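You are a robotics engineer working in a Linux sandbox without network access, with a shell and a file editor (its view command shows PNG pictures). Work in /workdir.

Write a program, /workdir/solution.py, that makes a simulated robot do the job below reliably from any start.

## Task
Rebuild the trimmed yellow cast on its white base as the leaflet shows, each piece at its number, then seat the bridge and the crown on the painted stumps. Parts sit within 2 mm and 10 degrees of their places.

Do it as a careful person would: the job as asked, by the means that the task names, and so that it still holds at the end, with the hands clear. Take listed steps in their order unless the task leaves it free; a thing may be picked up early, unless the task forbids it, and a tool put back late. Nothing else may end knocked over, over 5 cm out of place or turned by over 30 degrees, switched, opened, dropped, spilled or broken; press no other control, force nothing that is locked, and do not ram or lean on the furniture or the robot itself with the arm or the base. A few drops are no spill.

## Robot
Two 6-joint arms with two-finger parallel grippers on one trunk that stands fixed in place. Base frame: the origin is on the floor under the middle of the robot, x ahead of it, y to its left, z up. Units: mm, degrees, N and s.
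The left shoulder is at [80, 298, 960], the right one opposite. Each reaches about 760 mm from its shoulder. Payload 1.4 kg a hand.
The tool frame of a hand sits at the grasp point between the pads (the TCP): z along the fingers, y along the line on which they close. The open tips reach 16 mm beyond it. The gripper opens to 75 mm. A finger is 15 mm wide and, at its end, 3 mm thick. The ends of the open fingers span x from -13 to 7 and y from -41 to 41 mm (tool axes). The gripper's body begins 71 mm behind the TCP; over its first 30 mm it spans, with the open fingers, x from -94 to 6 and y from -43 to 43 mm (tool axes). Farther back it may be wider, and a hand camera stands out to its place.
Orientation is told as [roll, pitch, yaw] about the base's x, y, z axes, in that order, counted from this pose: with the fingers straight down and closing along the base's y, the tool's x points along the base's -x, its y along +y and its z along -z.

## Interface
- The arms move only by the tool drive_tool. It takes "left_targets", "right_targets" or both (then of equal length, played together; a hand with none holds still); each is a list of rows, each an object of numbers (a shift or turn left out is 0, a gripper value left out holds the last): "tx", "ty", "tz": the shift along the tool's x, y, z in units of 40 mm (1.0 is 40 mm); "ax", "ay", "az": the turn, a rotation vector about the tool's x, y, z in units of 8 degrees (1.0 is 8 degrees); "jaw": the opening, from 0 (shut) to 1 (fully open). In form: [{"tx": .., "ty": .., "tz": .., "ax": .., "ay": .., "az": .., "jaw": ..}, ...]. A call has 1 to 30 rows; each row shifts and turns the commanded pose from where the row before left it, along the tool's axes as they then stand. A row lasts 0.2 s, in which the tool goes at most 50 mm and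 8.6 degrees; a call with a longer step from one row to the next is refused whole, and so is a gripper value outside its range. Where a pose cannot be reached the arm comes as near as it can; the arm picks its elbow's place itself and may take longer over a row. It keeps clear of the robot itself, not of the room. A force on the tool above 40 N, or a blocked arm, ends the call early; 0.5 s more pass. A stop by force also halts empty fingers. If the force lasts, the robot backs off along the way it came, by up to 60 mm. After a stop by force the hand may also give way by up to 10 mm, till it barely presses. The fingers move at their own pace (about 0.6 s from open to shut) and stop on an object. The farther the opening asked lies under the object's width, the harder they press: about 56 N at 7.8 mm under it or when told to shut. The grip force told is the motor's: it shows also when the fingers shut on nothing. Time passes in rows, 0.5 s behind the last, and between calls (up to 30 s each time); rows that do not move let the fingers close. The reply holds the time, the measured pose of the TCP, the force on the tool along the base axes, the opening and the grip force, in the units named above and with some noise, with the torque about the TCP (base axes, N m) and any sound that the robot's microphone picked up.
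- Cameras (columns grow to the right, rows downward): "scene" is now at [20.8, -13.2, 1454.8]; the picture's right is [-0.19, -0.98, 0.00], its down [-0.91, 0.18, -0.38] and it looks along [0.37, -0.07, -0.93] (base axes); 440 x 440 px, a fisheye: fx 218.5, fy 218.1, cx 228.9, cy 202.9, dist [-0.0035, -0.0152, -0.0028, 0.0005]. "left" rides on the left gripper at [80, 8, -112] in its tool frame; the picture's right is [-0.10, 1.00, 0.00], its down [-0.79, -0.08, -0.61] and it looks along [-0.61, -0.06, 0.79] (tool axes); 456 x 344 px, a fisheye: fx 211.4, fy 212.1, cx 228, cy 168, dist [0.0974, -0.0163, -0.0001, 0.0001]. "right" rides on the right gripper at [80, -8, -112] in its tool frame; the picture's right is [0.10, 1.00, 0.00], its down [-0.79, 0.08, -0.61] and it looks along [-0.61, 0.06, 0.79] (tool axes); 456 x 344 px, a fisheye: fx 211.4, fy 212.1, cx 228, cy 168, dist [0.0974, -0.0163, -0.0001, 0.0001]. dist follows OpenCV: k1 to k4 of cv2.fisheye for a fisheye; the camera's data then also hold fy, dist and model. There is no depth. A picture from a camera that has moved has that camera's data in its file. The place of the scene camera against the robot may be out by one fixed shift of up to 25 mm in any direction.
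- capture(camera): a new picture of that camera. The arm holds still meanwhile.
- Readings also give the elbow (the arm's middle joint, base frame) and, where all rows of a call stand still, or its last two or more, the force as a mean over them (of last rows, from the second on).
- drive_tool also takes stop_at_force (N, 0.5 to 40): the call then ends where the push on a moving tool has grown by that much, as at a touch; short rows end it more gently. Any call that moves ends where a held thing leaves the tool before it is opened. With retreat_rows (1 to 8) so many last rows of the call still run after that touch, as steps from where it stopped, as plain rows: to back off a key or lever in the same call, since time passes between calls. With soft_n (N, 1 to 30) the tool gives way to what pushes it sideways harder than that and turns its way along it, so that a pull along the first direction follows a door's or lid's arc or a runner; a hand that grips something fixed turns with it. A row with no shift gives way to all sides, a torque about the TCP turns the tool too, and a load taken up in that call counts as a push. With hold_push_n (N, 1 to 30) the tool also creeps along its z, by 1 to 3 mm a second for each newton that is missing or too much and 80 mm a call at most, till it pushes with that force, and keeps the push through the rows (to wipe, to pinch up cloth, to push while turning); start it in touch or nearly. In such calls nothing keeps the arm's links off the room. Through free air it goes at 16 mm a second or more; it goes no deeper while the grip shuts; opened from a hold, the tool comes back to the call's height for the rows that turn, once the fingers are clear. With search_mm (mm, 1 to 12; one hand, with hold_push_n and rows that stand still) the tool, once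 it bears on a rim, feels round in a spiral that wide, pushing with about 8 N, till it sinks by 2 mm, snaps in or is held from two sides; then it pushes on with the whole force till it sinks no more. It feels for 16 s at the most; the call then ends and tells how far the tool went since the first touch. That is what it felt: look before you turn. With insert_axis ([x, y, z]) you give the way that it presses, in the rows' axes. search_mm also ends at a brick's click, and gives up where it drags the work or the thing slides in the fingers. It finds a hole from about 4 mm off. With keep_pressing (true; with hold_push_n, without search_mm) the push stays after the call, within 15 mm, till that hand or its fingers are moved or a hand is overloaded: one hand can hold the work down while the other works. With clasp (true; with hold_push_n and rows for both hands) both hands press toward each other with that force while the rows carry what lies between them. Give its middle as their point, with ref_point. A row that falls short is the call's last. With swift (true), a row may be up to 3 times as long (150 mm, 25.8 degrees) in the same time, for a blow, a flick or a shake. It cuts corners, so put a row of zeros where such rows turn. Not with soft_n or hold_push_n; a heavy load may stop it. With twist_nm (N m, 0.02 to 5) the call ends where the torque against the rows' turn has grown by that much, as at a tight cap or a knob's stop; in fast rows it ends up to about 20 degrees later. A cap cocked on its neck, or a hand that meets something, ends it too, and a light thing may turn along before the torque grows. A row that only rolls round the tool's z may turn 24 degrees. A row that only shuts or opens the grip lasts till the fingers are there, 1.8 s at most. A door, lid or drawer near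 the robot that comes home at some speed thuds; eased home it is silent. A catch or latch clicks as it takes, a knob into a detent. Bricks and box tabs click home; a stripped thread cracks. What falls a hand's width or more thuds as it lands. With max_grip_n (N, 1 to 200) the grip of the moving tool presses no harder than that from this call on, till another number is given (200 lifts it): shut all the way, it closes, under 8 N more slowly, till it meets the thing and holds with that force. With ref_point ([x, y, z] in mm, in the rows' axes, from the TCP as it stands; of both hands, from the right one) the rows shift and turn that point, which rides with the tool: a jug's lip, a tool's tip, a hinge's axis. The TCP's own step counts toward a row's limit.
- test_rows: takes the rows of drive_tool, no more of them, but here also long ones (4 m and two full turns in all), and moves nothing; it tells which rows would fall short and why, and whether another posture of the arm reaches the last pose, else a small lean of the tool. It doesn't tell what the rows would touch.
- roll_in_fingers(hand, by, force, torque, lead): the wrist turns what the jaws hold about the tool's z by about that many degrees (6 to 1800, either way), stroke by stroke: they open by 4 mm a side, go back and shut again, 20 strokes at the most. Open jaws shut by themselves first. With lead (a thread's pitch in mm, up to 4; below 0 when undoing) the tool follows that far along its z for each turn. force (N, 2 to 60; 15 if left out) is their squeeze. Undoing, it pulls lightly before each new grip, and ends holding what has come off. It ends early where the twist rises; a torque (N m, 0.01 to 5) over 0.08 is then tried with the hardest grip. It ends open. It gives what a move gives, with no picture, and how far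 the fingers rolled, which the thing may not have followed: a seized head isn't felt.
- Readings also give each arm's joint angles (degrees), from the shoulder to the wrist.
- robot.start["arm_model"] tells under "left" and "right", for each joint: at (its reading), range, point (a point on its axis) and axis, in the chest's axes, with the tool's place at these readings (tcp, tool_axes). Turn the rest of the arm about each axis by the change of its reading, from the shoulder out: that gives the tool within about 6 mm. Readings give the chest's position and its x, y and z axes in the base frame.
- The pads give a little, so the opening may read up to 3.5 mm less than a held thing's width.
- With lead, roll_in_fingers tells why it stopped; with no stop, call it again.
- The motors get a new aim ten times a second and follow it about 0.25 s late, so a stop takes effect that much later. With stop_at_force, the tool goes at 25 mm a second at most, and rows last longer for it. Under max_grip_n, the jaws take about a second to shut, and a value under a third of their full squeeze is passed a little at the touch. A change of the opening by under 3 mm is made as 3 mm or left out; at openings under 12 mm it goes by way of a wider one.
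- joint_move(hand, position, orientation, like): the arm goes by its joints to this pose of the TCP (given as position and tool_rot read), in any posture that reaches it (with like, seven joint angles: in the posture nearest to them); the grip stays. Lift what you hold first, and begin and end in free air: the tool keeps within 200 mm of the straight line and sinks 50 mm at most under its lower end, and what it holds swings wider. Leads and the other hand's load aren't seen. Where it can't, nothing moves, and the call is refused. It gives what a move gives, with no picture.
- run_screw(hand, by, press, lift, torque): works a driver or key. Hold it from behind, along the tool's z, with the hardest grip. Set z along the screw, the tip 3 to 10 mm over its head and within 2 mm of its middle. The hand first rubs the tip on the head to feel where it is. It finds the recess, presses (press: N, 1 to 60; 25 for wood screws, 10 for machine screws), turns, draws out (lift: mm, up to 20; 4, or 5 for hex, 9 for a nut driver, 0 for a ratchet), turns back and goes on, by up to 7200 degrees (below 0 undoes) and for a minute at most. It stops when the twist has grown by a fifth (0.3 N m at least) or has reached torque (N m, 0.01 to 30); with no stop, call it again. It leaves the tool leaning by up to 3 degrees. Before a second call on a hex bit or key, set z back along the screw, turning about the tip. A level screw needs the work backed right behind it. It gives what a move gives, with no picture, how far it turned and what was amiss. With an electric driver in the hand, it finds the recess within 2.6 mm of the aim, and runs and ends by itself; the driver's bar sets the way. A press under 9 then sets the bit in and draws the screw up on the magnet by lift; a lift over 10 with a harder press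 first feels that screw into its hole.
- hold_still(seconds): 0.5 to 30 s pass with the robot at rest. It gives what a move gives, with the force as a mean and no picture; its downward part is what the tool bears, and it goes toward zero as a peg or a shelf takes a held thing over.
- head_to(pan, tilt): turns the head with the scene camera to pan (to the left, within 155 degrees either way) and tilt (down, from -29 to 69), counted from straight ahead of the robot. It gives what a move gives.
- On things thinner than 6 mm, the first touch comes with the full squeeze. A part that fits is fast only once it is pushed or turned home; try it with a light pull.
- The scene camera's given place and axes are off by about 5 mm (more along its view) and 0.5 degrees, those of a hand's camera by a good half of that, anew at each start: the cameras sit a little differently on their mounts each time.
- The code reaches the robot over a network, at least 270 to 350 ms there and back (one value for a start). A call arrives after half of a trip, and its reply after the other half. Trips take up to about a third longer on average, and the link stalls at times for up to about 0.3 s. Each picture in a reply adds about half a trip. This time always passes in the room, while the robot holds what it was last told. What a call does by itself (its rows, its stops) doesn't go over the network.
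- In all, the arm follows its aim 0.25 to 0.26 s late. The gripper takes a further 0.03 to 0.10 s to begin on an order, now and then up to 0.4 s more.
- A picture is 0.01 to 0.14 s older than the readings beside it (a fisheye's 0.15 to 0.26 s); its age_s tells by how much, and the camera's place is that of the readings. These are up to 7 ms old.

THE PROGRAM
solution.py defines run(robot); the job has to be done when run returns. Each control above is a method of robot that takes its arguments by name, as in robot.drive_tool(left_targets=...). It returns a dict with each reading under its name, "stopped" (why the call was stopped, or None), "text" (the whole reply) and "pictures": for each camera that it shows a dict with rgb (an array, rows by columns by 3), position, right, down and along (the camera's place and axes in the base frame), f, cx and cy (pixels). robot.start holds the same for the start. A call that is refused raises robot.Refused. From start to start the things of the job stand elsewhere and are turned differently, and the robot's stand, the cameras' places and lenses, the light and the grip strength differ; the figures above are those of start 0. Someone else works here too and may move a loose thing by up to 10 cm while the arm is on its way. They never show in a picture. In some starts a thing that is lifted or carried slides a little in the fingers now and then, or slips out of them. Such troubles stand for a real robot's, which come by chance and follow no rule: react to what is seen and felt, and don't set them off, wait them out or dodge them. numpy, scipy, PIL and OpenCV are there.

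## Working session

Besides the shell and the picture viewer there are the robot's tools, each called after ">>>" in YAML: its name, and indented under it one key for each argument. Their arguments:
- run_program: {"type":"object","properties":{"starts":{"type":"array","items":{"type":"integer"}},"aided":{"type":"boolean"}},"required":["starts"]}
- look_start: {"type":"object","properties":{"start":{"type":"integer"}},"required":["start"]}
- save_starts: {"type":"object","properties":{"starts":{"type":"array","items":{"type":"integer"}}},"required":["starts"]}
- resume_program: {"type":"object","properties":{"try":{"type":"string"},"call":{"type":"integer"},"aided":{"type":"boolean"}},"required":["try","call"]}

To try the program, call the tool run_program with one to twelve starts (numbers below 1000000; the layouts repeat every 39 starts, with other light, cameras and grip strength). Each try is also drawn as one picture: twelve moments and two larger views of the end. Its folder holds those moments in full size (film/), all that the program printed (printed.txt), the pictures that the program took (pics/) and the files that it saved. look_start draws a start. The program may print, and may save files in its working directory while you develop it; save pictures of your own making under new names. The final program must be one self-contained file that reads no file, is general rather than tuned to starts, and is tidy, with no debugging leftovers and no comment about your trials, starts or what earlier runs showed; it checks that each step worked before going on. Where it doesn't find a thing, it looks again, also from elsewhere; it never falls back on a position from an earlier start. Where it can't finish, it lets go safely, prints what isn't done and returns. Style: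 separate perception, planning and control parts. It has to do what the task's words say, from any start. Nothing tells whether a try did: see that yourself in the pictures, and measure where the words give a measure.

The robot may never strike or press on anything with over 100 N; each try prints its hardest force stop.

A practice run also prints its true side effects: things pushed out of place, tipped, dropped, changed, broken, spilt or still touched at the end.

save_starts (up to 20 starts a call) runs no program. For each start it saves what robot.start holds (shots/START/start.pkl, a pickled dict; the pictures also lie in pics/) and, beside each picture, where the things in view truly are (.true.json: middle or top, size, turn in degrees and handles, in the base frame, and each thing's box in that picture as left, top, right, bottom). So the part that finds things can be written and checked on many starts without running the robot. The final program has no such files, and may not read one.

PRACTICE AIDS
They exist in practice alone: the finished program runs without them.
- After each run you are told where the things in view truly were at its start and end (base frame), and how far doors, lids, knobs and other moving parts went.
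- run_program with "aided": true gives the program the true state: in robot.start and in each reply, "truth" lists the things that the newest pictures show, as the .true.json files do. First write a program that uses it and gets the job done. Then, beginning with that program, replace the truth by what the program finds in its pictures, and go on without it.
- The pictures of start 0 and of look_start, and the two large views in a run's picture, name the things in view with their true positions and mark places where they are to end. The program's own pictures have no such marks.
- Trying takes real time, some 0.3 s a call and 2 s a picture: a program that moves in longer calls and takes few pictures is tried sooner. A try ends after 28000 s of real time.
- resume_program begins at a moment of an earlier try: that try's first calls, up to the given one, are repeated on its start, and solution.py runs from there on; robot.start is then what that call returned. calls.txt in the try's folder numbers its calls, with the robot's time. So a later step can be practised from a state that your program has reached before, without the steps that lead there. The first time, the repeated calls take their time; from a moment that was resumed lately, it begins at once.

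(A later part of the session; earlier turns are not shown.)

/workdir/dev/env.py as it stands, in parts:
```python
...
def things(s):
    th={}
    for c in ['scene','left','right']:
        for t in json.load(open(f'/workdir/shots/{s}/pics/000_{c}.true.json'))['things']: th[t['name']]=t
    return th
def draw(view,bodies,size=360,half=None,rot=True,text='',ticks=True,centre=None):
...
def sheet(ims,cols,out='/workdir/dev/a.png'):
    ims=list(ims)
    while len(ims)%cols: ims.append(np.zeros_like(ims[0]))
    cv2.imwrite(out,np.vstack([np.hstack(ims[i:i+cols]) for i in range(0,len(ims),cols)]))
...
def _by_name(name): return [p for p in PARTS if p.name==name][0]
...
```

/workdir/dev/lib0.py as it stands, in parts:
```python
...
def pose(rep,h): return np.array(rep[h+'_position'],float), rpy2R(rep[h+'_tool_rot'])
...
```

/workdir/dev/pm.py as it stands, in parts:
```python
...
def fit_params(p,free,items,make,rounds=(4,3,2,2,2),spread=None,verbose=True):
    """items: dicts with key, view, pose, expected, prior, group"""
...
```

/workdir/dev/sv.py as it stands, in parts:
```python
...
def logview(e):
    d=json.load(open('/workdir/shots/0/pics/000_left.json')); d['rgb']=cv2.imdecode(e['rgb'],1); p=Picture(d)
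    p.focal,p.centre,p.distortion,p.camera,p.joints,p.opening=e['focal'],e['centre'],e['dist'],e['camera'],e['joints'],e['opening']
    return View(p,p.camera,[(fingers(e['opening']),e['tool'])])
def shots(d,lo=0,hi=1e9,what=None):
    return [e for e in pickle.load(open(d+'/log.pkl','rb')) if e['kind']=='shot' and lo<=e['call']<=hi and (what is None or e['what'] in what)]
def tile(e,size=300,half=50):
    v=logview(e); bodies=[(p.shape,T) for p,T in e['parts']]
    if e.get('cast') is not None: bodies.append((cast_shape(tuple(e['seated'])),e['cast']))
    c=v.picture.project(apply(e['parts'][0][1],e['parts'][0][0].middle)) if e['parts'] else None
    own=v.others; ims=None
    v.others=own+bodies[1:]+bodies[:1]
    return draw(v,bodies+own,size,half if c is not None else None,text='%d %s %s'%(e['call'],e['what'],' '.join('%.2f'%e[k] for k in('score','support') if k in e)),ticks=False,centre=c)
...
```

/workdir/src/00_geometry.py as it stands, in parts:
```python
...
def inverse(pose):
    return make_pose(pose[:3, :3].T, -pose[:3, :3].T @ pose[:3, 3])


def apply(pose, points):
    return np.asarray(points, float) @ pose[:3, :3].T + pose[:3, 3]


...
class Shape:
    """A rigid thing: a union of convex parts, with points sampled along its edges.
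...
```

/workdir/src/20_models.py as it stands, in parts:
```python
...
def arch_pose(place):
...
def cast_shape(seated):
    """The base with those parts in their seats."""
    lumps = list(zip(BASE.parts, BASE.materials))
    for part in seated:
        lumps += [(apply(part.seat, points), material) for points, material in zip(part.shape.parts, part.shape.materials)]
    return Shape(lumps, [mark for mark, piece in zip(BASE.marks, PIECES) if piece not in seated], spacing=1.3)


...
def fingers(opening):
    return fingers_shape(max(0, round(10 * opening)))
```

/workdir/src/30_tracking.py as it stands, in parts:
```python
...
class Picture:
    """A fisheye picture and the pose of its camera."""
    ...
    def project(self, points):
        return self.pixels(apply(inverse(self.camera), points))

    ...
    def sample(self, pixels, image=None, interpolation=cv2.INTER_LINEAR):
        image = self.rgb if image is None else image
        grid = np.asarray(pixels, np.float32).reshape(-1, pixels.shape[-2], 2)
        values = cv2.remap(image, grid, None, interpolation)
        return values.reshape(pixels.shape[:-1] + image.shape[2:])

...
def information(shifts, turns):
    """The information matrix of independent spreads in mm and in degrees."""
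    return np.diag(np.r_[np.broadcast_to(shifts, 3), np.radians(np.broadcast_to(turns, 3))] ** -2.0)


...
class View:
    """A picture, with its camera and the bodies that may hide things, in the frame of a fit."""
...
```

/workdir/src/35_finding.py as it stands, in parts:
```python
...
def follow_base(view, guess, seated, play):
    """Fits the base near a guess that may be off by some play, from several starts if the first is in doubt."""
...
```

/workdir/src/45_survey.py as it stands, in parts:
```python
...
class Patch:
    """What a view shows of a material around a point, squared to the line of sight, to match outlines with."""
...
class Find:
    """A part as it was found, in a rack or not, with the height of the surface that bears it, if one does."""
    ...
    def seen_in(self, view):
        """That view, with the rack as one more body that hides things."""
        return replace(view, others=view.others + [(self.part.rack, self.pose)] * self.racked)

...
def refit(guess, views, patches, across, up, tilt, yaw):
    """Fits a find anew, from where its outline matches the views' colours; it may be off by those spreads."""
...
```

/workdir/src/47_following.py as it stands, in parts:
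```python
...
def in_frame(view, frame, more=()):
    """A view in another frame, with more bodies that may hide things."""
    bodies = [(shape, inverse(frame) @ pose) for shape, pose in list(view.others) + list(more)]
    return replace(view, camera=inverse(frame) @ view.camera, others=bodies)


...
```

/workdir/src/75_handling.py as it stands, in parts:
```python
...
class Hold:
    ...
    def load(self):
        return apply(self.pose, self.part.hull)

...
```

```bash
cd /workdir; cat dev/fit4.py dev/pm.py dev/env.py dev/sv.py dev/t_chk2.py; ls runs/035_start4 runs/034_start4; cat runs/035_start4/printed.txt | head -60
```

```text
exec(open('/workdir/dev/sv.py').read().split("if sys.argv[0]")[0])
src=open('/workdir/dev/pm.py').read(); exec(src[src.index('def fit_params'):])
def params():
    p={}
    for i in range(7): p['a%d'%i],p['b%d'%i]=CUTS[i]+SAW_GAP/2,CUTS[i+1]-SAW_GAP/2
    for n,sec in dict(D=DIE_SECTION,G=GAP_SECTION,M=GUM_SECTION).items():
        for k,(y,z) in enumerate(sec):
            if k>1: p['%sy%d'%(n,k)]=y
            if k>0: p['%sz%d'%(n,k)]=z
    p['bulge']=0.
    for k,t in enumerate(TEETH):
        for n,v in zip('pwdh',t): p['T%s%d'%(n,k)]=v
    for n,peg in dict(s=SMALL_PEG,l=LARGE_PEG).items():
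        for k in(0,1):
            for m,v in zip('loi',peg[k]): p['P%s%s%d'%(n,m,k)]=v
    p['peg']=PEG_LENGTH; p['sh']=STUMP_FOOT+STUMP_HEIGHT
    for n,i in(('r',0),('b',2)):
        for k in(0,1): p['S%sw%d'%(n,k)],p['S%sd%d'%(n,k)]=STUMPS[i][1+k]
    return p
def make(p,index):
    own=inverse(arch_pose(PEG_PLACES[index])); start,end=p['a%d'%index],p['b%d'%index]
    teeth=[(side*p['Tp%d'%k],(p['Tw%d'%k],p['Td%d'%k],p['Th%d'%k],*t[4:])) for k,t in enumerate(TEETH) for side in(-1,1) if CUTS[index]<side*t[0]<CUTS[index+1] and index not in STUMPS]
    n='D' if index in STUMPS else 'M' if teeth else 'G'
    half=[(p.get('%sy%d'%(n,k),7),p.get('%sz%d'%(n,k),0)) for k in range(3 if n=='D' else 4)]
    section=[(0,side*y-(p['bulge'] if side<0 and len(teeth)>1 else 0),z) for y,z in half for side in(-1,1)]
    slices=[apply(own@arch_pose(s),section) for s in np.linspace(start,end,max(1,len(teeth))+1)]
    parts=[(np.vstack(pair),'yellow') for pair in zip(slices,slices[1:])]
    parts+=[(apply(own@arch_pose(s),tooth(*size)),'yellow') for s,size in teeth]
    n='l' if len(teeth)>1 else 's'
    parts.append(([(side*p['P%s%s%d'%(n,m,k)]/2,y*p['P%sl%d'%(n,k)]/2,z) for k,z in((0,.3),(1,-p['peg'])) for y,m in((-1,'o'),(1,'i')) for side in(-1,1)],'yellow'))
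    if index in STUMPS:
        n='b' if index==2 else 'r'
        parts.append((np.vstack([oblong(p['S%sw%d'%(n,k)],p['S%sd%d'%(n,k)],z) for k,z in((0,p['Dz2']-.1),(1,p['sh']))]),STUMPS[index][0]))
    return parts
def gather(runs,keys,per=14):
  items=[]
  for d in runs:
    for e in shots(d):
        if not e['parts']: continue
        part=_by_name(e['parts'][0][0].name); T=e['parts'][0][1]
        if PARTS.index(part) not in keys or e.get('score',0)<1.0: continue
        v=logview(e); v.shaded=e['what']!='check'; prior=information(3,2); exp=T
        if e.get('cast') is not None:
            others=[_by_name(q.name) for q in e['seated'] if q.name!=part.name]
            fit=follow_base(in_frame(v,np.eye(4),[(part.shape,T)]),e['cast'],others,3.5); v.others=v.others+[(cast_shape(tuple(others)),fit.pose)]
            if e['what']=='check':
                t=[t for t in e['truth'] if t['name'].endswith(part.name)]
                if fit.support<.6 or not t or abs(t[0]['centre'][2]-(794+part.seat[2,3]+part.middle[2]))>.9: continue
                T=exp=fit.pose@part.seat; prior=information((.15,.15,.05),.7)
        elif e['what']=='sight' and abs(T[2,3]-BENCH-part.racked)<2.5+1.5 and lean(T)<5 and T[2,3]-BENCH>12.3: v.others=v.others+[(part.rack,T)]
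        items.append(dict(key=PARTS.index(part),view=v,pose=T,expected=exp,prior=prior,what=e['what'],w=1 if e['what']=='check' else .4))
  rng=np.random.default_rng(0); out=[]
  for k in keys:
    for what in('check','held','sight'):
        some=[it for it in items if it['key']==k and it['what']==what]; out+=[some[i] for i in rng.permutation(len(some))[:per]]
  return out
if sys.argv[0].endswith('fit4.py'):
    keys=eval(sys.argv[2]); items=gather([d for r in sys.argv[1].split(',') for d in glob.glob('runs/%s*'%r)],keys); print(len(items),sum(it['what']=='check' for it in items))
    p0=params(); p=fit_params(p0,list(p0),items,make,(2,2,2),verbose=False)
    print(' '.join('%s %.2f%+.2f'%(n,p0[n],p[n]-p0[n]) for n in p if abs(p[n]-p0[n])>.06)); pickle.dump(p,open('dev/p4.pkl','wb'))
    for k in keys:
        its=[it for it in items if it['key']==k]; print(k,np.ptp(Shape(make(p,k)).corners,axis=0).round(2),'support %.2f'%np.mean([it['support'] for it in its]),'moved',np.mean([change_between(it['expected'],it['pose'])[:3] for it in its if it['what']!='check'],0).round(1))
# parametric models, for fitting
def arch_table():
    a,b,y0,n=26.04,46.87,23.83,2.25
    x=a*np.sin(np.linspace(-1.5,1.5,3001)); P=np.c_[x,y0-b*(1-np.abs(x/a)**n)**(1/n)]
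    s=np.r_[0,np.cumsum(np.linalg.norm(np.diff(P,axis=0),axis=1))]; T=np.gradient(P,axis=0)
    return s-s[1500],P[:,0],P[:,1],np.degrees(np.arctan2(T[:,1],T[:,0]))
AT=arch_table()
def arch(s):
    x,y,a=(np.interp(s,AT[0],c) for c in AT[1:]); return shift(x,y,0)@turn('z',a)
MID=[-48.3,-37.82,-28.64,-12.31,16.31,37.82,48.3]
NAMES=['red die','gap piece','blue die','short front piece','long front piece','green die','molar piece']
def oval(w,d,z,n=8,power=2.6,y=0):
    t=(np.arange(n)+.5)*2*np.pi/n; c,s=np.cos(t),np.sin(t); k=1/np.cos(np.pi/n)**0.5
    return np.c_[k*w/2*np.sign(c)*np.abs(c)**(2/power),y+k*d/2*np.sign(s)*np.abs(s)**(2/power),np.full(n,z)]
P0=dict(c0=24.62,c1=32.62,c2=43.02,c3=53.4,saw=0.5,half=7.0,side=9.8,top=13.2,topw=3.9,
  gside=9.6,gtop=13,gmw=4.2,gmz=12.0,fside=9,ftop=13,ftopw=1.5,fmw=4.5,fmz=11.6,
  peg=9.0,pl=7.0,pwo=4.3,pwi=2.8,tl=5.6,two=3.1,twi=1.9,Pwo=8.2,Pwi=4.9,Two=6.8,Twi=3.9,Pl=7.0,Tl=5.6,
  sh=18.7,sw0=5.8,sd0=6.3,sw1=4.7,sd1=5.2,bw0=3.6,bd0=4.8,bw1=2.6,bd1=3.7,
  neck=0.75,belly=16.0)
for k,(s,w,d,h,e) in enumerate([(2.7,4.9,5,22,.4),(8.3,5.3,5.3,22,.4),(14.5,6.3,6.5,22,.5),(21.2,6.8,7.4,20.5,.8),(28.6,7.2,8,20.5,.85),(48.3,9.4,9.6,21.5,.9)]):
    P0.update({'ts%d'%k:s,'tw%d'%k:w,'td%d'%k:d,'th%d'%k:h,'te%d'%k:e,'tx%d'%k:.9})
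def tooth(p,k,sign):
    w,d,h,e,x=(p[n+str(k)] for n in('tw','td','th','te','tx'))
    pts=np.vstack([oval(w*p['neck'],d*p['neck'],12.6),oval(w,d,p['belly']),oval(w*x,d*e,h-1.6),oval(w*x*.62,d*e*.55,h)])
    return apply(arch(sign*p['ts%d'%k]),pts)
def piece_parts(p,i):
    cuts=[-p['c3'],-p['c2'],-p['c1'],-p['c0'],0,p['c1'],p['c2'],p['c3']]
    a,b=cuts[i]+p['saw']/2,cuts[i+1]-p['saw']/2
    h=p['half']
    if i in(0,2,5): prof=[(h,0),(h,p['side']),(p['topw'],p['top'])]
    elif i==1: prof=[(h,0),(h,p['gside']),(p['gmw'],p['gmz']),(1.4,p['gtop'])]
    else: prof=[(h,0),(h,p['fside']),(p['fmw'],p['fmz']),(p['ftopw'],p['ftop'])]
    sec=[(0,sg*y,z) for y,z in prof for sg in(-1,1)]
    n={3:4,4:5}.get(i,1); ss=np.linspace(a,b,n+1)
    parts=[(np.vstack([apply(arch(ss[k]),sec),apply(arch(ss[k+1]),sec)]),'yellow') for k in range(n)]
    own=inverse(arch(MID[i]))
    if i in(3,4): q=[(p['Pl'],p['Pwo'],p['Pwi'],0.3),(p['Tl'],p['Two'],p['Twi'],-p['peg'])]
    else: q=[(p['pl'],p['pwo'],p['pwi'],0.3),(p['tl'],p['two'],p['twi'],-p['peg'])]
    peg=np.array([(sx*w/2,sy*l/2,z) for l,wo,wi,z in q for sy,w in((-1,wo),(1,wi)) for sx in(-1,1)])
    if i==3: parts+=[(tooth(p,k,-1),'yellow') for k in range(4)]
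    if i==4: parts+=[(tooth(p,k,1),'yellow') for k in range(5)]
    if i==6: parts+=[(tooth(p,5,1),'yellow')]
    parts=[(apply(own,q),m) for q,m in parts]+[(peg,'yellow')]
    if i in(0,2,5):
        c='b' if i==2 else 's'
        parts.append((np.vstack([oval(p[c+'w0'],p[c+'d0'],p['top']-.2,8,6),oval(p[c+'w1'],p[c+'d1'],p['sh'],8,6)]),{0:'red',2:'blue',5:'green'}[i]))
    return parts
def fit_params(p,free,items,make,rounds=(4,3,2,2,2),spread=None,verbose=True):
    """items: dicts with key, view, pose, expected, prior, group"""
    p=dict(p); p0=dict(p)
    for reach in rounds:
        keys=sorted({it['key'] for it in items}); shapes={k:Shape(make(p,k),spacing=.6) for k in keys}; D={}
        for k in keys:
            c0=shapes[k].corners; dc=[]
            for n in free:
                q=dict(p); q[n]+=0.01; dc.append((np.vstack([np.asarray(a,float) for a,_ in make(q,k)])-c0)/0.01)
            dc=np.array(dc); s=shapes[k]; D[k]=dc[:,s.ends[:,0]]*(1-s.fraction[:,None])+dc[:,s.ends[:,1]]*s.fraction[:,None]
        W=np.diag([1/(spread or {}).get(n,0.7)**2 for n in free]); H=W.copy(); g=W@np.array([p0[n]-p[n] for n in free]); sup=[]
        for it in items:
            s=shapes[it['key']]; f=fit_shape(s,it['pose'],it['prior'],[it['view']],(reach,2),it['expected']); it['pose']=f.pose; it['support']=f.support; it['shape']=s
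            e=Edges(it['view'],s,f.pose,reach); tol=max(.5,reach*.3); gaps,sure,_=e.misses(f.pose,tol); sl,arms=e.slopes(f.pose)
            J=np.c_[sl,np.cross(arms,sl)]; Jp=np.einsum('pnk,nk->np',D[it['key']][:,e.index],sl@f.pose[:3,:3]); w=e.weight*sure/0.35**2*it.get('w',1)
            A=(J.T*w)@J+it['prior']; B=(J.T*w)@Jp; b=(J.T*w)@gaps+it['prior']@change_between(f.pose,it['expected'])
            H+=(Jp.T*w)@Jp-B.T@np.linalg.solve(A,B); g+=(Jp.T*w)@gaps-B.T@np.linalg.solve(A,b); sup.append(f.support)
        step=np.linalg.solve(H,g)
        for n,d in zip(free,step): p[n]+=d
        if verbose: print('support',np.mean(sup).round(3),'step',np.abs(step).max().round(2))
    sd=np.sqrt(np.diag(np.linalg.inv(H)))
    if verbose: print(' '.join('%s=%.2f(%.2f)'%(n,p[n],s) for n,s in zip(free,sd)))
    return p
import glob,pickle,json,sys,time
for _f in sorted(glob.glob('/workdir/src/*.py')): exec(compile(open(_f).read(),_f,'exec'))
np.set_printoptions(suppress=True,precision=2,linewidth=200)
def loadpic(f,white=(1,1,1)):
    d=json.load(open(f[:-4]+'.json')); d['rgb']=cv2.imread(f)[...,::-1]
    return Picture(d,white)
def things(s):
    th={}
    for c in ['scene','left','right']:
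        for t in json.load(open(f'/workdir/shots/{s}/pics/000_{c}.true.json'))['things']: th[t['name']]=t
    return th
def draw(view,bodies,size=360,half=None,rot=True,text='',ticks=True,centre=None):
    pic=view.picture
    uv=pic.pixels(apply(inverse(view.camera)@bodies[0][1],bodies[0][0].corners))
    c=(uv.min(0)+uv.max(0))/2 if centre is None else np.array(centre,float); half=half or max(14,np.ptp(uv,axis=0).max()*0.62); k=size/2/half; sg=-1 if rot else 1
    g=(np.arange(size)-size/2+.5)/k*sg
    im=pic.sample(np.stack(np.meshgrid(g+c[0],g+c[1]),-1),interpolation=cv2.INTER_CUBIC)
    im=np.clip(im*235/max(1,np.percentile(im,99.5)),0,255).astype(np.uint8)[...,::-1].copy()
    to=lambda p:tuple(np.int32(((p-c)*k*sg+size/2-.5)*16))
    for sh,T in bodies:
        e=Edges(view,sh,T,2)
        if not len(e.index): continue
        gap,sure,tot=e.misses(T,0.8)
        for p,n,gp,t,f in zip(e.pixels,e.normal,gap,tot,e.faint):
            col=(255,0,255) if t<0.2 else (255,200,0) if f else (0,0,255)
            cv2.circle(im,to(p),14,col,-1,cv2.LINE_AA,4)
            if t>0.2 and ticks: cv2.line(im,to(p),to(p+n*gp*3),(0,255,0),1,cv2.LINE_AA,4)
    cv2.putText(im,text,(3,13),0,.42,(0,255,255),1,cv2.LINE_AA)
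    return im
def sheet(ims,cols,out='/workdir/dev/a.png'):
    ims=list(ims)
    while len(ims)%cols: ims.append(np.zeros_like(ims[0]))
    cv2.imwrite(out,np.vstack([np.hstack(ims[i:i+cols]) for i in range(0,len(ims),cols)]))
sys.modules['<run_path>']=sys.modules['__main__']
def get_proxy(): return None
def loadck(f): return pickle.loads(pickle.load(open(f,'rb'))[1])
def loadlog(d):
    L=pickle.load(open(d+'/log.pkl','rb'))
    for e in L:
        if e.get('kind')=='pic':
            fs=sorted(glob.glob(d+'/pics/*_%s.png'%e['hand'])); e['dir']=d
    return L
def logpic(e):
    d=json.load(open('/workdir/shots/0/pics/000_left.json')); d['rgb']=e['rgb']; p=Picture(d); p.camera=e['camera']; p.joints=e['joints']; p.opening=e['opening']; return p
def whole(p,scale=1):
    return cv2.resize(np.uint8(np.clip(p.rgb,0,255))[::-1,::-1,::-1],None,fx=scale,fy=scale,interpolation=cv2.INTER_AREA)

def note(**k): pass
def _by_name(name): return [p for p in PARTS if p.name==name][0]
def say(*a): pass
def shot(*a,**k): pass
def fmt(c): return (np.asarray(c)*[1,1,1,57.3,57.3,57.3]).round(1)
def budget(): pass
exec(open('/workdir/dev/env.py').read())
def logview(e):
    d=json.load(open('/workdir/shots/0/pics/000_left.json')); d['rgb']=cv2.imdecode(e['rgb'],1); p=Picture(d)
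    p.focal,p.centre,p.distortion,p.camera,p.joints,p.opening=e['focal'],e['centre'],e['dist'],e['camera'],e['joints'],e['opening']
    return View(p,p.camera,[(fingers(e['opening']),e['tool'])])
def shots(d,lo=0,hi=1e9,what=None):
    return [e for e in pickle.load(open(d+'/log.pkl','rb')) if e['kind']=='shot' and lo<=e['call']<=hi and (what is None or e['what'] in what)]
def tile(e,size=300,half=50):
    v=logview(e); bodies=[(p.shape,T) for p,T in e['parts']]
    if e.get('cast') is not None: bodies.append((cast_shape(tuple(e['seated'])),e['cast']))
    c=v.picture.project(apply(e['parts'][0][1],e['parts'][0][0].middle)) if e['parts'] else None
    own=v.others; ims=None
    v.others=own+bodies[1:]+bodies[:1]
    return draw(v,bodies+own,size,half if c is not None else None,text='%d %s %s'%(e['call'],e['what'],' '.join('%.2f'%e[k] for k in('score','support') if k in e)),ticks=False,centre=c)
if sys.argv[0].endswith('sv.py'):
    d=glob.glob('/workdir/runs/%s*'%sys.argv[1])[0]; a=sys.argv[2:]
    E=shots(d,float(a[0]) if a else 0,float(a[1]) if len(a)>1 else 1e9,a[2].split(',') if len(a)>2 and a[2]!='-' else None)
    n=int(a[3]) if len(a)>3 else 15
    E=[E[k] for k in np.unique(np.linspace(0,len(E)-1,n).round().astype(int))]
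    sheet([tile(e,half=float(a[4]) if len(a)>4 else 50) for e in E],min(5,len(E)))
exec(open('/workdir/dev/sv.py').read().split("if sys.argv[0]")[0])
for r in sys.argv[1].split(','):
 for d in sorted(glob.glob('runs/%s*'%r)):
  row=[]
  for e in shots(d,0,1e9,['check']):
    v=logview(e); part=_by_name(e['parts'][0][0].name); seated=[_by_name(q.name) for q in e['seated']]
    t=[t for t in e['truth'] or [] if t['name'].endswith(part.name)]
    try: off,sc=fit_seated([v],e['cast'],part,seated)
    except Trouble: row.append('%d lost'%e['call']); continue
    row.append('%d %s z%.1f(%s) a%.0f s%.2f'%(e['call'],part.name[:3],off[2,3],'%.1f/%d'%(t[0]['centre'][2]-794-part.seat[2,3]-part.middle[2],t[0]['tilt']) if t else '?',separation(np.eye(4),off)[1],sc))
  print(d,' | '.join(row))
runs/034_start4:
calls.txt
ck_5.pkl
ck_6.pkl
ck_7.pkl
ck_8.pkl
film
film.png
log.pkl
pics
printed.txt
solution.py

runs/035_start4:
calls.txt
ck_7.pkl
ck_8.pkl
film
film.png
log.pkl
pics
printed.txt
solution.py
469 pick molar piece right tilt -7 off -1.7 tries 0 [-1.4 0.8 -0.4] w 14.0 13.3 sc 1.40
480 put 90 2 [-1.1 0.4 0.5 -0. 0. 0.1] 0.4
496 pick molar piece right tilt 37 off 4.0 tries 0 [1. -0.2 0.2] w 14.0 13.0 sc 1.18
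506 put 0 1 [2.3 1.3 5.2 0.3 -0.3 0.] -1.0
525 pick molar piece left tilt -7 off 2.2 tries 1 [1.8 -1.5 -0.9] w 14.0 13.2 sc 1.38
543 in  [2.5 -2.7 9.3] [0.5 -0.2 5.1] P[0.7 -0.1 -0.3] P[0.8 0.4 -0.7] aim [0.3 -0.1 9.3] h -0.1 [0.6 0.3 -2.1]
550 check [0. -0. -0.6 1.1 1.7 0.5] 1.11
CK 7 550
566 pick bridge left tilt 7 off 3.2 tries 2 [0.3 0.7 -0.] w 10.4 9.8 sc 1.04
584 in  [0.3 -2.7 5.7] [0.7 -0.1 1.8] P[-0. -0. 1.3] P[-0.1 -0. 0.9] aim [-0.5 0.1 5.5] h 0.2 [0.1 -0.2 0.1]
590 check [-0.1 -0. 0.2 0.6 -1.7 -0.5] 0.99
CK 8 590
614 pick crown right tilt -30 off 1.2 tries 6 [-0.1 0.6 0.7] w 9.8 8.5 sc 0.82
617 slid [0.6 0.8 4.4 -0.5 8.7 -1.3]
620 slid [-1.3 -0.2 -1.6 -0.4 0.6 0.5]
624 put 0 1 [3.5 2.4 5.3 0.2 -0.2 -0.1] -1.0
643 pick crown left tilt 0 off 2.3 tries 1 [-0.6 -1.1 0.9] w 10.3 8.9 sc 1.21
663 in  [-0.1 -3.4 6.9] [-1.1 0.5 1.6] P[-1. -0.3 1.1] P[-1. -0.3 0.8] aim [-1.1 0.1 6.2] h 0.6 [1.8 -0.6 3.2]
671 check [-0. 0. 1.6 -0.4 -0.3 0.1] 0.8
673 check [-0. 0. 1.5 -0.7 -0.3 0.] 0.7
Trouble: the crown does not sit right
673
Trouble: no grip takes the crown to its seat
693
Trouble: no grip takes the crown to its seat
694
Trouble: no grip takes the crown to its seat
695
Trouble: no grip takes the crown to its seat
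696
 place
    index, grip = planner.first_grip(find)
                  ~~~~~~~~~~~~~~~~~~^^^^^^
  File "solution.py", line 1715, in first_grip
    return self.solve(find.middle, choose)
           ~~~~~~~~~~^^^^^^^^^^^^^^^^^^^^^
  File "solution.py", line 1702, in solve
    raise Trouble("no grip takes the %s to its seat" % self.part.name)
<run_path>.Trouble: no grip takes the crown to its seat

During handling of the above exception, another exception occurred:

Traceback (most recent call last):
  File "solution.py", line 2622, in run
    w.place(part); checkpoint(str(k+1),w)
    ~~~~~~~^^^^^^
  File "solution.py", line 2570, in place
    say(); budget() #DEV
           ~~~~~~^^
  File "solution.py", line 2610, in budget
    if len(TROUBLES)>=LIMIT: raise RuntimeError('too many troubles')
                             ^^^^^^^^^^^^^^^^^^^^^^^^^^^^^^^^^^^^^^^
RuntimeError: too many troubles

696 cpu 48
```

```bash
cd /workdir; cat > dev/zv.py <<'EOF'
exec(open('/workdir/dev/sv.py').read().split("if sys.argv[0]")[0])
def raw(e,size,half):
    v=logview(e); pic=v.picture; part,T=e['parts'][0]
    c=pic.project(apply(T,part.middle)); k=size/2/half
    g=-(np.arange(size)-size/2+.5)/k
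    im=pic.sample(np.stack(np.meshgrid(g+c[0],g+c[1]),-1),interpolation=cv2.INTER_CUBIC)
    im=np.clip(im*235/max(1,np.percentile(im,99.5)),0,255).astype(np.uint8)[...,::-1].copy()
    cv2.putText(im,'%d %s'%(e['call'],e['what']),(3,13),0,.42,(0,0,255),1,cv2.LINE_AA); return im
if sys.argv[0].endswith('zv.py'):
    d=glob.glob('/workdir/runs/%s*'%sys.argv[1])[0]; calls=eval(sys.argv[2]); half=float(sys.argv[3])
    E=[e for e in shots(d) if e['call'] in calls]
    sheet([raw(e,300,half) for e in E]+[tile(e,300,half) for e in E],len(E))
EOF
python - <<'EOF'
exec(open('/workdir/dev/sv.py').read().split("if sys.argv[0]")[0])
print([(e['call'],e['what'],round(float(e.get('score',0)),2)) for e in shots('runs/035_start4',550)])
EOF
```

```text
[(550, 'check', 1.11), (554, 'sight', 0.86), (556, 'sight', 0.99), (559, 'sight', 1.04), (561, 'sight', 1.02), (563, 'sight', 1.06), (565, 'sight', 1.06), (569, 'held', 1.12), (572, 'held', 0.71), (574, 'held', 0.72), (576, 'held', 0.65), (578, 'held', 0.69), (580, 'held', 0.66), (582, 'held', 0.67), (584, 'held', 0.67), (590, 'check', 0.99), (594, 'sight', 0.91), (596, 'sight', 0.86), (599, 'sight', 0.82), (601, 'sight', 0.8), (603, 'sight', 0.88), (605, 'sight', 0.84), (607, 'sight', 0.86), (609, 'sight', 0.86), (611, 'sight', 0.79), (613, 'sight', 0.94), (617, 'held', 0.84), (620, 'held', 0.39), (629, 'sight', 0.97), (633, 'sight', 1.25), (635, 'sight', 1.26), (638, 'sight', 1.21), (640, 'sight', 1.18), (642, 'sight', 1.25), (646, 'held', 1.19), (649, 'held', 0.85), (651, 'held', 0.9), (653, 'held', 0.83), (655, 'held', 0.68), (657, 'held', 0.69), (659, 'held', 0.67), (661, 'held', 0.59), (663, 'held', 0.62), (671, 'check', 0.8), (673, 'check', 0.7)]
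```

```bash
cd /workdir; python dev/zv.py 035 "[594,617,635,646,671,673]" 26; cp dev/a.png dev/b.png; python dev/zv.py 035 "[554,559,569,572,584,590]" 45
```

```text
(no output)
```

View /workdir/dev/b.png

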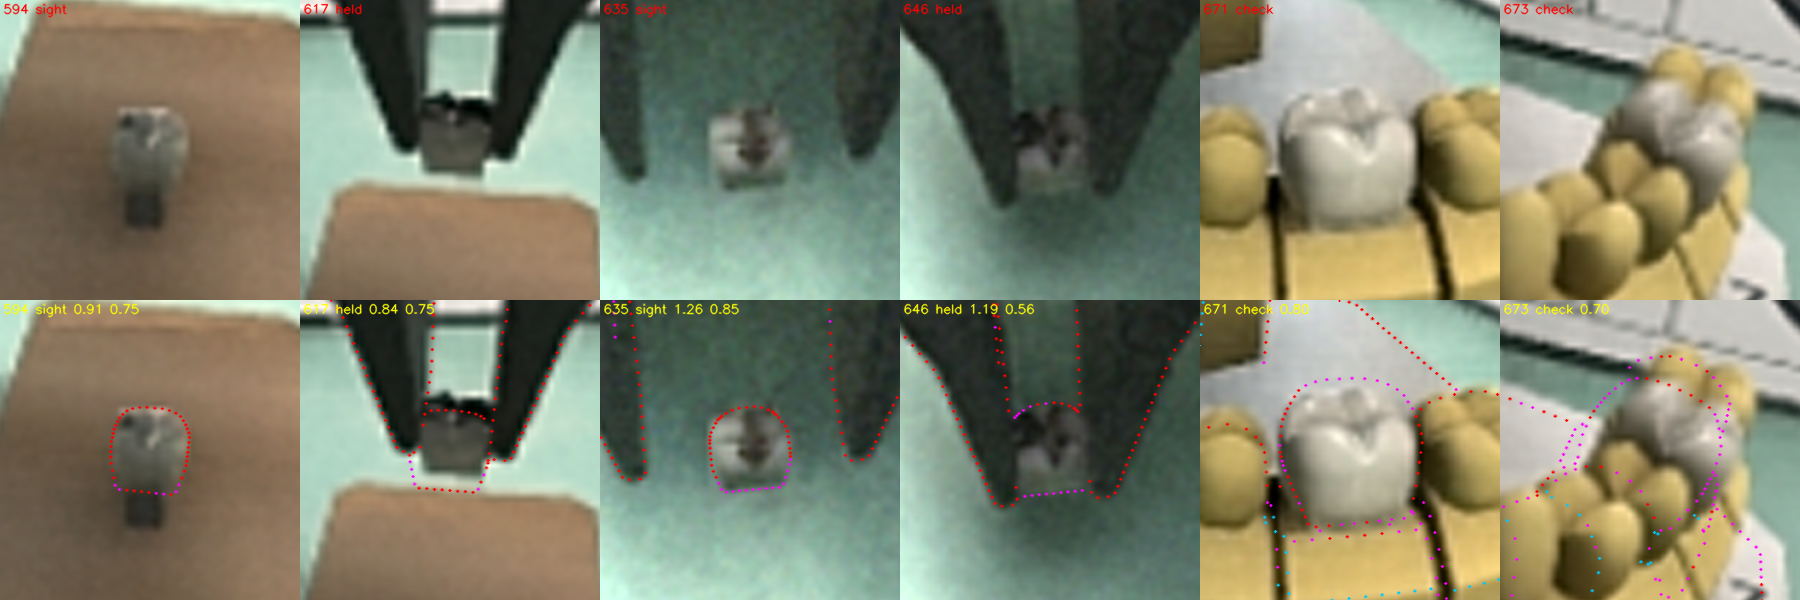

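View /workdir/dev/a.png

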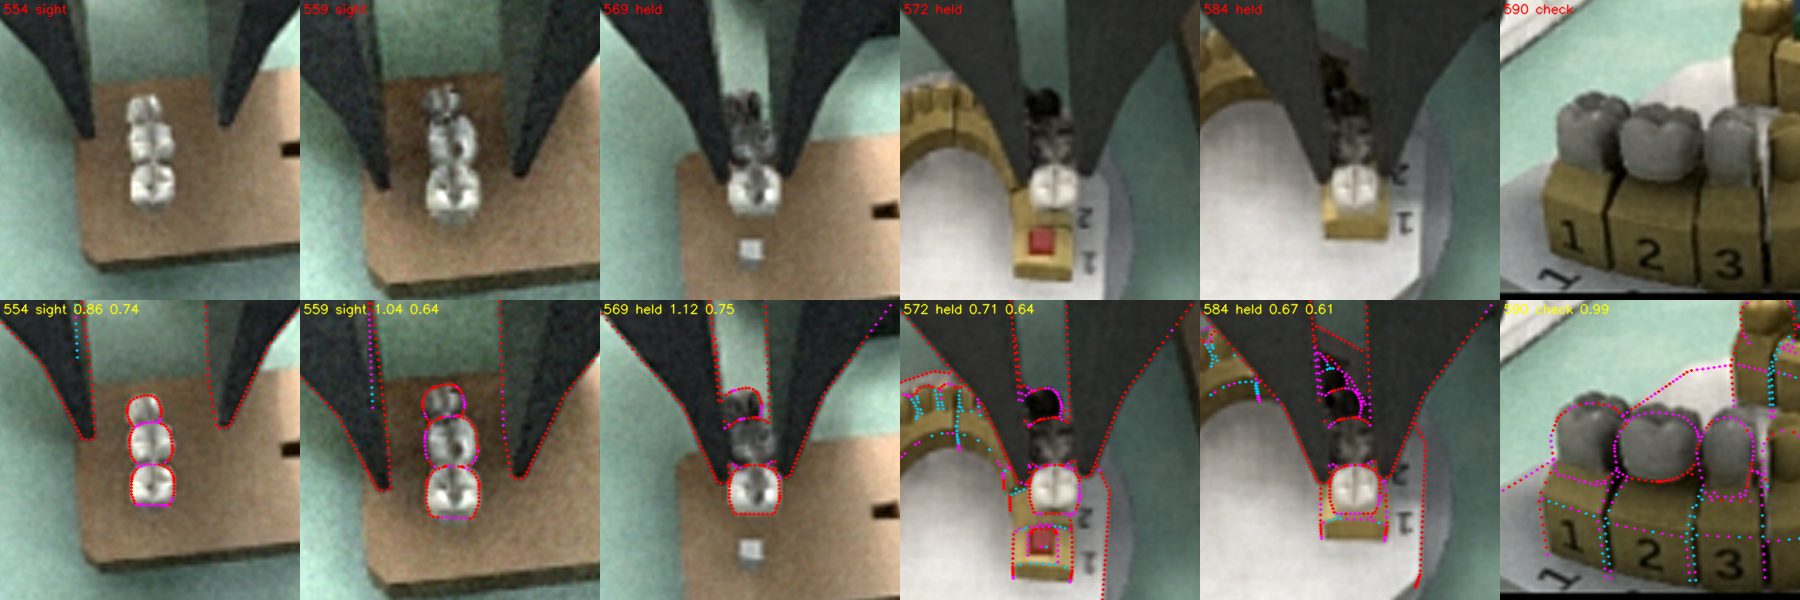

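```bash
cd /workdir; python - <<'EOF'
exec(open('/workdir/dev/sv.py').read().split("if sys.argv[0]")[0])
for s in (0,4):
    th=things(s)
    for n,t in th.items():
        if 'crown' in n or 'bridge' in n: print(s,t)
for d in sorted(glob.glob('runs/0[23]*')):
    try: L=pickle.load(open(d+'/log.pkl','rb'))
    except Exception as ex: print(d,'ERR',str(ex)[:50]); continue
    E=[e for e in L if e['kind']=='examine' and e['finds'] and e['finds'][0][0] in('crown','bridge')]
    if E: print(d,[(e['finds'][0][0],round(float(e['finds'][0][2]),2),e['count']) for e in E])
print(np.ptp(CROWN.hull,axis=0),np.ptp(BRIDGE.hull,axis=0))
EOF
```

```text
0 {'name': 'porcelain bridge', 'centre': [412.0, 196.0, 766.0], 'size': [28.0, 11.0, 9.0], 'yaw': -41.0, 'tilt': 0, 'foot_top_z': [762.0, 771.0], 'box': [336, 170, 349, 180]}
4 {'name': 'porcelain bridge', 'centre': [414.0, 210.0, 766.0], 'size': [28.0, 11.0, 9.0], 'yaw': -43.0, 'tilt': 0, 'foot_top_z': [762.0, 771.0], 'box': [430, 177, 439, 185]}
runs/021_start5 [('bridge', 0.3, 0), ('bridge', 0.24, 1), ('bridge', 0.21, 0), ('bridge', 0.2, 1), ('bridge', 0.28, 0), ('bridge', 0.25, 1), ('bridge', 0.23, 0), ('bridge', 0.23, 1), ('bridge', 0.21, 0), ('bridge', 0.2, 1), ('bridge', 0.82, 0), ('bridge', 0.55, 1), ('crown', 1.17, 0), ('crown', 1.15, 1), ('bridge', 0.23, 0), ('bridge', 0.21, 1), ('bridge', 0.21, 0), ('bridge', 0.15, 1), ('bridge', 0.3, 0), ('bridge', 0.22, 1), ('bridge', 0.15, 0), ('bridge', 0.15, 1), ('bridge', 0.16, 0), ('bridge', 0.18, 1), ('bridge', 0.23, 0), ('bridge', 0.16, 1), ('bridge', 0.58, 0), ('bridge', 0.34, 1)]
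runs/021_start7 [('bridge', 0.33, 0), ('bridge', 0.27, 1), ('bridge', 0.24, 0), ('bridge', 0.24, 1), ('bridge', 0.17, 0), ('bridge', 0.24, 1), ('bridge', 0.18, 0), ('bridge', 0.18, 1), ('bridge', 0.17, 0), ('bridge', 0.19, 1), ('bridge', 0.2, 0), ('bridge', 0.21, 1), ('bridge', 0.22, 0), ('bridge', 0.25, 1), ('crown', 1.1, 0), ('crown', 1.05, 1), ('bridge', 1.14, 0), ('bridge', 0.8, 1), ('bridge', 0.34, 0), ('bridge', 0.29, 1), ('bridge', 0.25, 0), ('bridge', 0.17, 1), ('bridge', 0.28, 0), ('bridge', 0.19, 1), ('bridge', 0.31, 0), ('bridge', 0.32, 1), ('bridge', 0.38, 0), ('bridge', 0.36, 1), ('bridge', 0.33, 0), ('bridge', 0.22, 1)]
runs/022_start5 [('crown', 1.15, 0), ('crown', 1.05, 1), ('bridge', 1.05, 0), ('bridge', 1.06, 1)]
runs/023_start2 [('crown', 1.07, 0), ('crown', 1.07, 1), ('bridge', 1.1, 0), ('bridge', 1.07, 1), ('bridge', 1.11, 0), ('bridge', 1.09, 1), ('crown', 1.05, 0), ('crown', 1.1, 1), ('bridge', 1.09, 0), ('bridge', 1.08, 1), ('crown', 1.08, 0), ('crown', 1.12, 1), ('bridge', 1.09, 0), ('bridge', 1.06, 1), ('crown', 1.05, 0), ('crown', 1.09, 1), ('bridge', 1.1, 0), ('bridge', 1.08, 1), ('crown', 1.06, 0), ('crown', 1.08, 1)]
runs/023_start5 [('bridge', 1.17, 0), ('bridge', 1.13, 1), ('crown', 1.09, 0), ('crown', 1.1, 1), ('bridge', 1.1, 0), ('bridge', 1.08, 1), ('crown', 1.05, 0), ('crown', 1.08, 1), ('crown', 1.16, 0), ('crown', 0.67, 1), ('bridge', 1.11, 0), ('bridge', 1.11, 1), ('crown', 0.75, 0), ('crown', 0.56, 1), ('crown', 0.92, 0), ('crown', 0.78, 1), ('crown', 1.08, 0), ('crown', 1.11, 1)]
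runs/024_start2 ERR [Errno 2] No such file or directory: 'runs/024_sta
runs/025_start4 [('crown', 1.08, 0), ('crown', 0.91, 1), ('bridge', 1.11, 0)]
runs/026_start0 [('bridge', 0.53, 0), ('crown', 0.98, 0), ('crown', 1.02, 1), ('bridge', 1.11, 0), ('bridge', 1.06, 1)]
runs/026_start4 [('bridge', 1.11, 0), ('bridge', 1.12, 1), ('crown', 1.12, 0), ('crown', 1.07, 1)]
runs/030_start4 ERR [Errno 2] No such file or directory: 'runs/030_sta
runs/031_start4 ERR [Errno 2] No such file or directory: 'runs/031_sta
runs/032_start4 ERR [Errno 2] No such file or directory: 'runs/032_sta
runs/033_start4 ERR [Errno 2] No such file or directory: 'runs/033_sta
runs/035_start4 [('crown', 1.2, 0), ('crown', 0.99, 1)]
[ 9.83 10.33  7.6 ] [28.07 11.25  7.8 ]
```

```bash
cd /workdir; cat > dev/fit5.py <<'EOF'
exec(open('/workdir/dev/sv.py').read().split("if sys.argv[0]")[0])
src=open('/workdir/dev/pm.py').read(); exec(src[src.index('def fit_params'):])
def rounded(w,d,z,c):
    # a rectangle whose corners are cut: c is the share of the side that is straight
    k=0.5+0.5*c+0.207*(1-c)
    q=[(1,c),(k,k),(c,1)]
    return np.array([(sx*x*w/2,sy*y*d/2,z) for x,y in q for sx in(-1,1) for sy in(-1,1)])
def params():
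    p={}
    for i,cap in CAPS.items():
        for k,(w,d,z) in enumerate(cap):
            p['w%d%d'%(i,k)],p['d%d%d'%(i,k)]=w,d
            if k or i==1: p['z%d%d'%(i,k)]=z+(.7 if k==3 else 0)
    for k in range(4): p['c%d'%k]=(.7,.5,.5,.6)[k]
    return p
def make(p,key):
    middle,indices=((1,(0,1,2)),(5,(5,)))[key-7]; parts=[]
    for i in indices:
        pts=np.vstack([rounded(p['w%d%d'%(i,k)],p['d%d%d'%(i,k)],p.get('z%d%d'%(i,k),0),p['c%d'%k]) for k in range(4)])
        parts.append((apply(inverse(arch_pose(PEG_PLACES[middle]))@arch_pose(PEG_PLACES[i]),pts),'porcelain'))
    return parts
def gather():
    items=[]
    for d in sorted(glob.glob('runs/02[2356]*')):
        for e in pickle.load(open(d+'/log.pkl','rb')):
            if e['kind']=='examine' and e['finds'] and e['finds'][0][0] in('crown','bridge') and e['finds'][0][2]>1 and e['racked']:
                rgb,cam,op,tool=e['views'][0]; dd=json.load(open('/workdir/shots/0/pics/000_left.json')); dd['rgb']=rgb
                js=json.load(open(sorted(glob.glob(d+'/pics/*_left.json'))[0])); dd.update({k:js[k] for k in('f','fy','cx','cy','dist')})
                p=Picture(dd); p.camera=cam; part=_by_name(e['finds'][0][0]); T=e['finds'][0][1]
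                v=View(p,cam,[(fingers(op),tool)]); f=Find(part,T,True,BENCH+RACK_TOP)
                v.steadiness=information(2.5,1.)
                _,fit=refit(f,[v],[Patch(f.seen_in(v),'porcelain',f.middle,10)],3,2,.4,2)
                v=f.seen_in(v); v.steadiness=information(1e-3,1e-3); T=fit.poses[0]; v.others[-1]=(part.rack,T)
                items.append(dict(key=PARTS.index(part),view=v,pose=T,expected=T,prior=information(2,1.5),what='ex',w=.4))
    for e in shots('runs/035_start4',552):
        part=_by_name(e['parts'][0][0].name); T=e['parts'][0][1]; v=logview(e); v.shaded=e['what']!='check'; prior=information(2,2); exp=T
        if e['what']=='check':
            others=[_by_name(q.name) for q in e['seated'] if q.name!=part.name]
            fit=follow_base(in_frame(v,np.eye(4),[(part.shape,T)]),e['cast'],others,3.5); v.others=v.others+[(cast_shape(tuple(others)),fit.pose)]
            T=exp=fit.pose@part.seat; prior=information((.15,.15,.05),.7); print('check',e['call'],fit.support)
            items.append(dict(key=PARTS.index(part),view=v,pose=T,expected=exp,prior=prior,what='check',w=2))
            if part is CROWN:
                v=replace(v,others=[v.others[0],(cast_shape(tuple(PIECES+[CROWN])),fit.pose)]); T=fit.pose@BRIDGE.seat
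                items.append(dict(key=7,view=v,pose=T,expected=T,prior=prior,what='check',w=1))
        elif e['what']=='sight' and e['score']>.85:
            if e['guess'].racked: v.others=v.others+[(part.rack,T)]
            items.append(dict(key=PARTS.index(part),view=v,pose=T,expected=exp,prior=prior,what='sight',w=.3))
    return items
items=gather(); print(len(items))
p0=params(); p=fit_params(p0,list(p0),items,make,(3,2,2,2),spread={'c%d'%k:.2 for k in range(4)},verbose=True)
pickle.dump(p,open('dev/p5.pkl','wb'))
for k in(7,8):
    its=[it for it in items if it['key']==k]; print(k,np.ptp(Shape(make(p,k)).corners,axis=0).round(2),'support %.2f'%np.mean([it['support'] for it in its]))
sel=[it for it in items if it['what']=='check']+[items[k] for k in np.linspace(0,len(items)-30,13).astype(int)]
sheet([draw(it['view'],[(it['shape'],it['pose'])],300,text='%.2f'%it['support']) for it in sel],6)
EOF
time python dev/fit5.py
```

```text
check 590 0.798083235275548
check 671 0.7872898218924029
check 673 0.7067199144042021
69
support 0.779 step 0.67
support 0.762 step 0.31
support 0.767 step 0.59
support 0.768 step 0.71
w00=7.32(0.08) d00=7.75(0.11) w01=8.81(0.15) d01=10.14(0.14) z01=2.40(0.21) w02=8.92(0.14) d02=9.79(0.16) z02=5.55(0.22) w03=7.61(0.09) d03=8.11(0.12) z03=7.53(0.06) w10=5.66(0.39) d10=4.68(0.58) z10=0.53(0.21) w11=9.60(0.07) d11=10.22(0.09) z11=2.26(0.06) w12=9.94(0.10) d12=9.79(0.12) z12=5.97(0.14) w13=8.48(0.10) d13=8.21(0.14) z13=7.45(0.06) w20=4.52(0.08) d20=6.54(0.13) w21=6.49(0.08) d21=8.26(0.12) z21=3.72(0.22) w22=6.34(0.09) d22=7.67(0.13) z22=6.20(0.15) w23=4.28(0.11) d23=6.37(0.15) z23=7.92(0.07) w50=7.33(0.09) d50=7.63(0.11) w51=9.44(0.09) d51=10.15(0.10) z51=2.90(0.18) w52=9.58(0.08) d52=10.24(0.09) z52=5.46(0.15) w53=8.32(0.10) d53=8.43(0.11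) z53=7.37(0.06) c0=0.93(0.03) c1=0.38(0.02) c2=0.34(0.02) c3=0.50(0.02)
7 [27.69 11.1   7.92] support 0.74
8 [ 9.58 10.24  7.37] support 0.79
real	0m9.594s
user	0m9.437s
sys	0m0.272s
```

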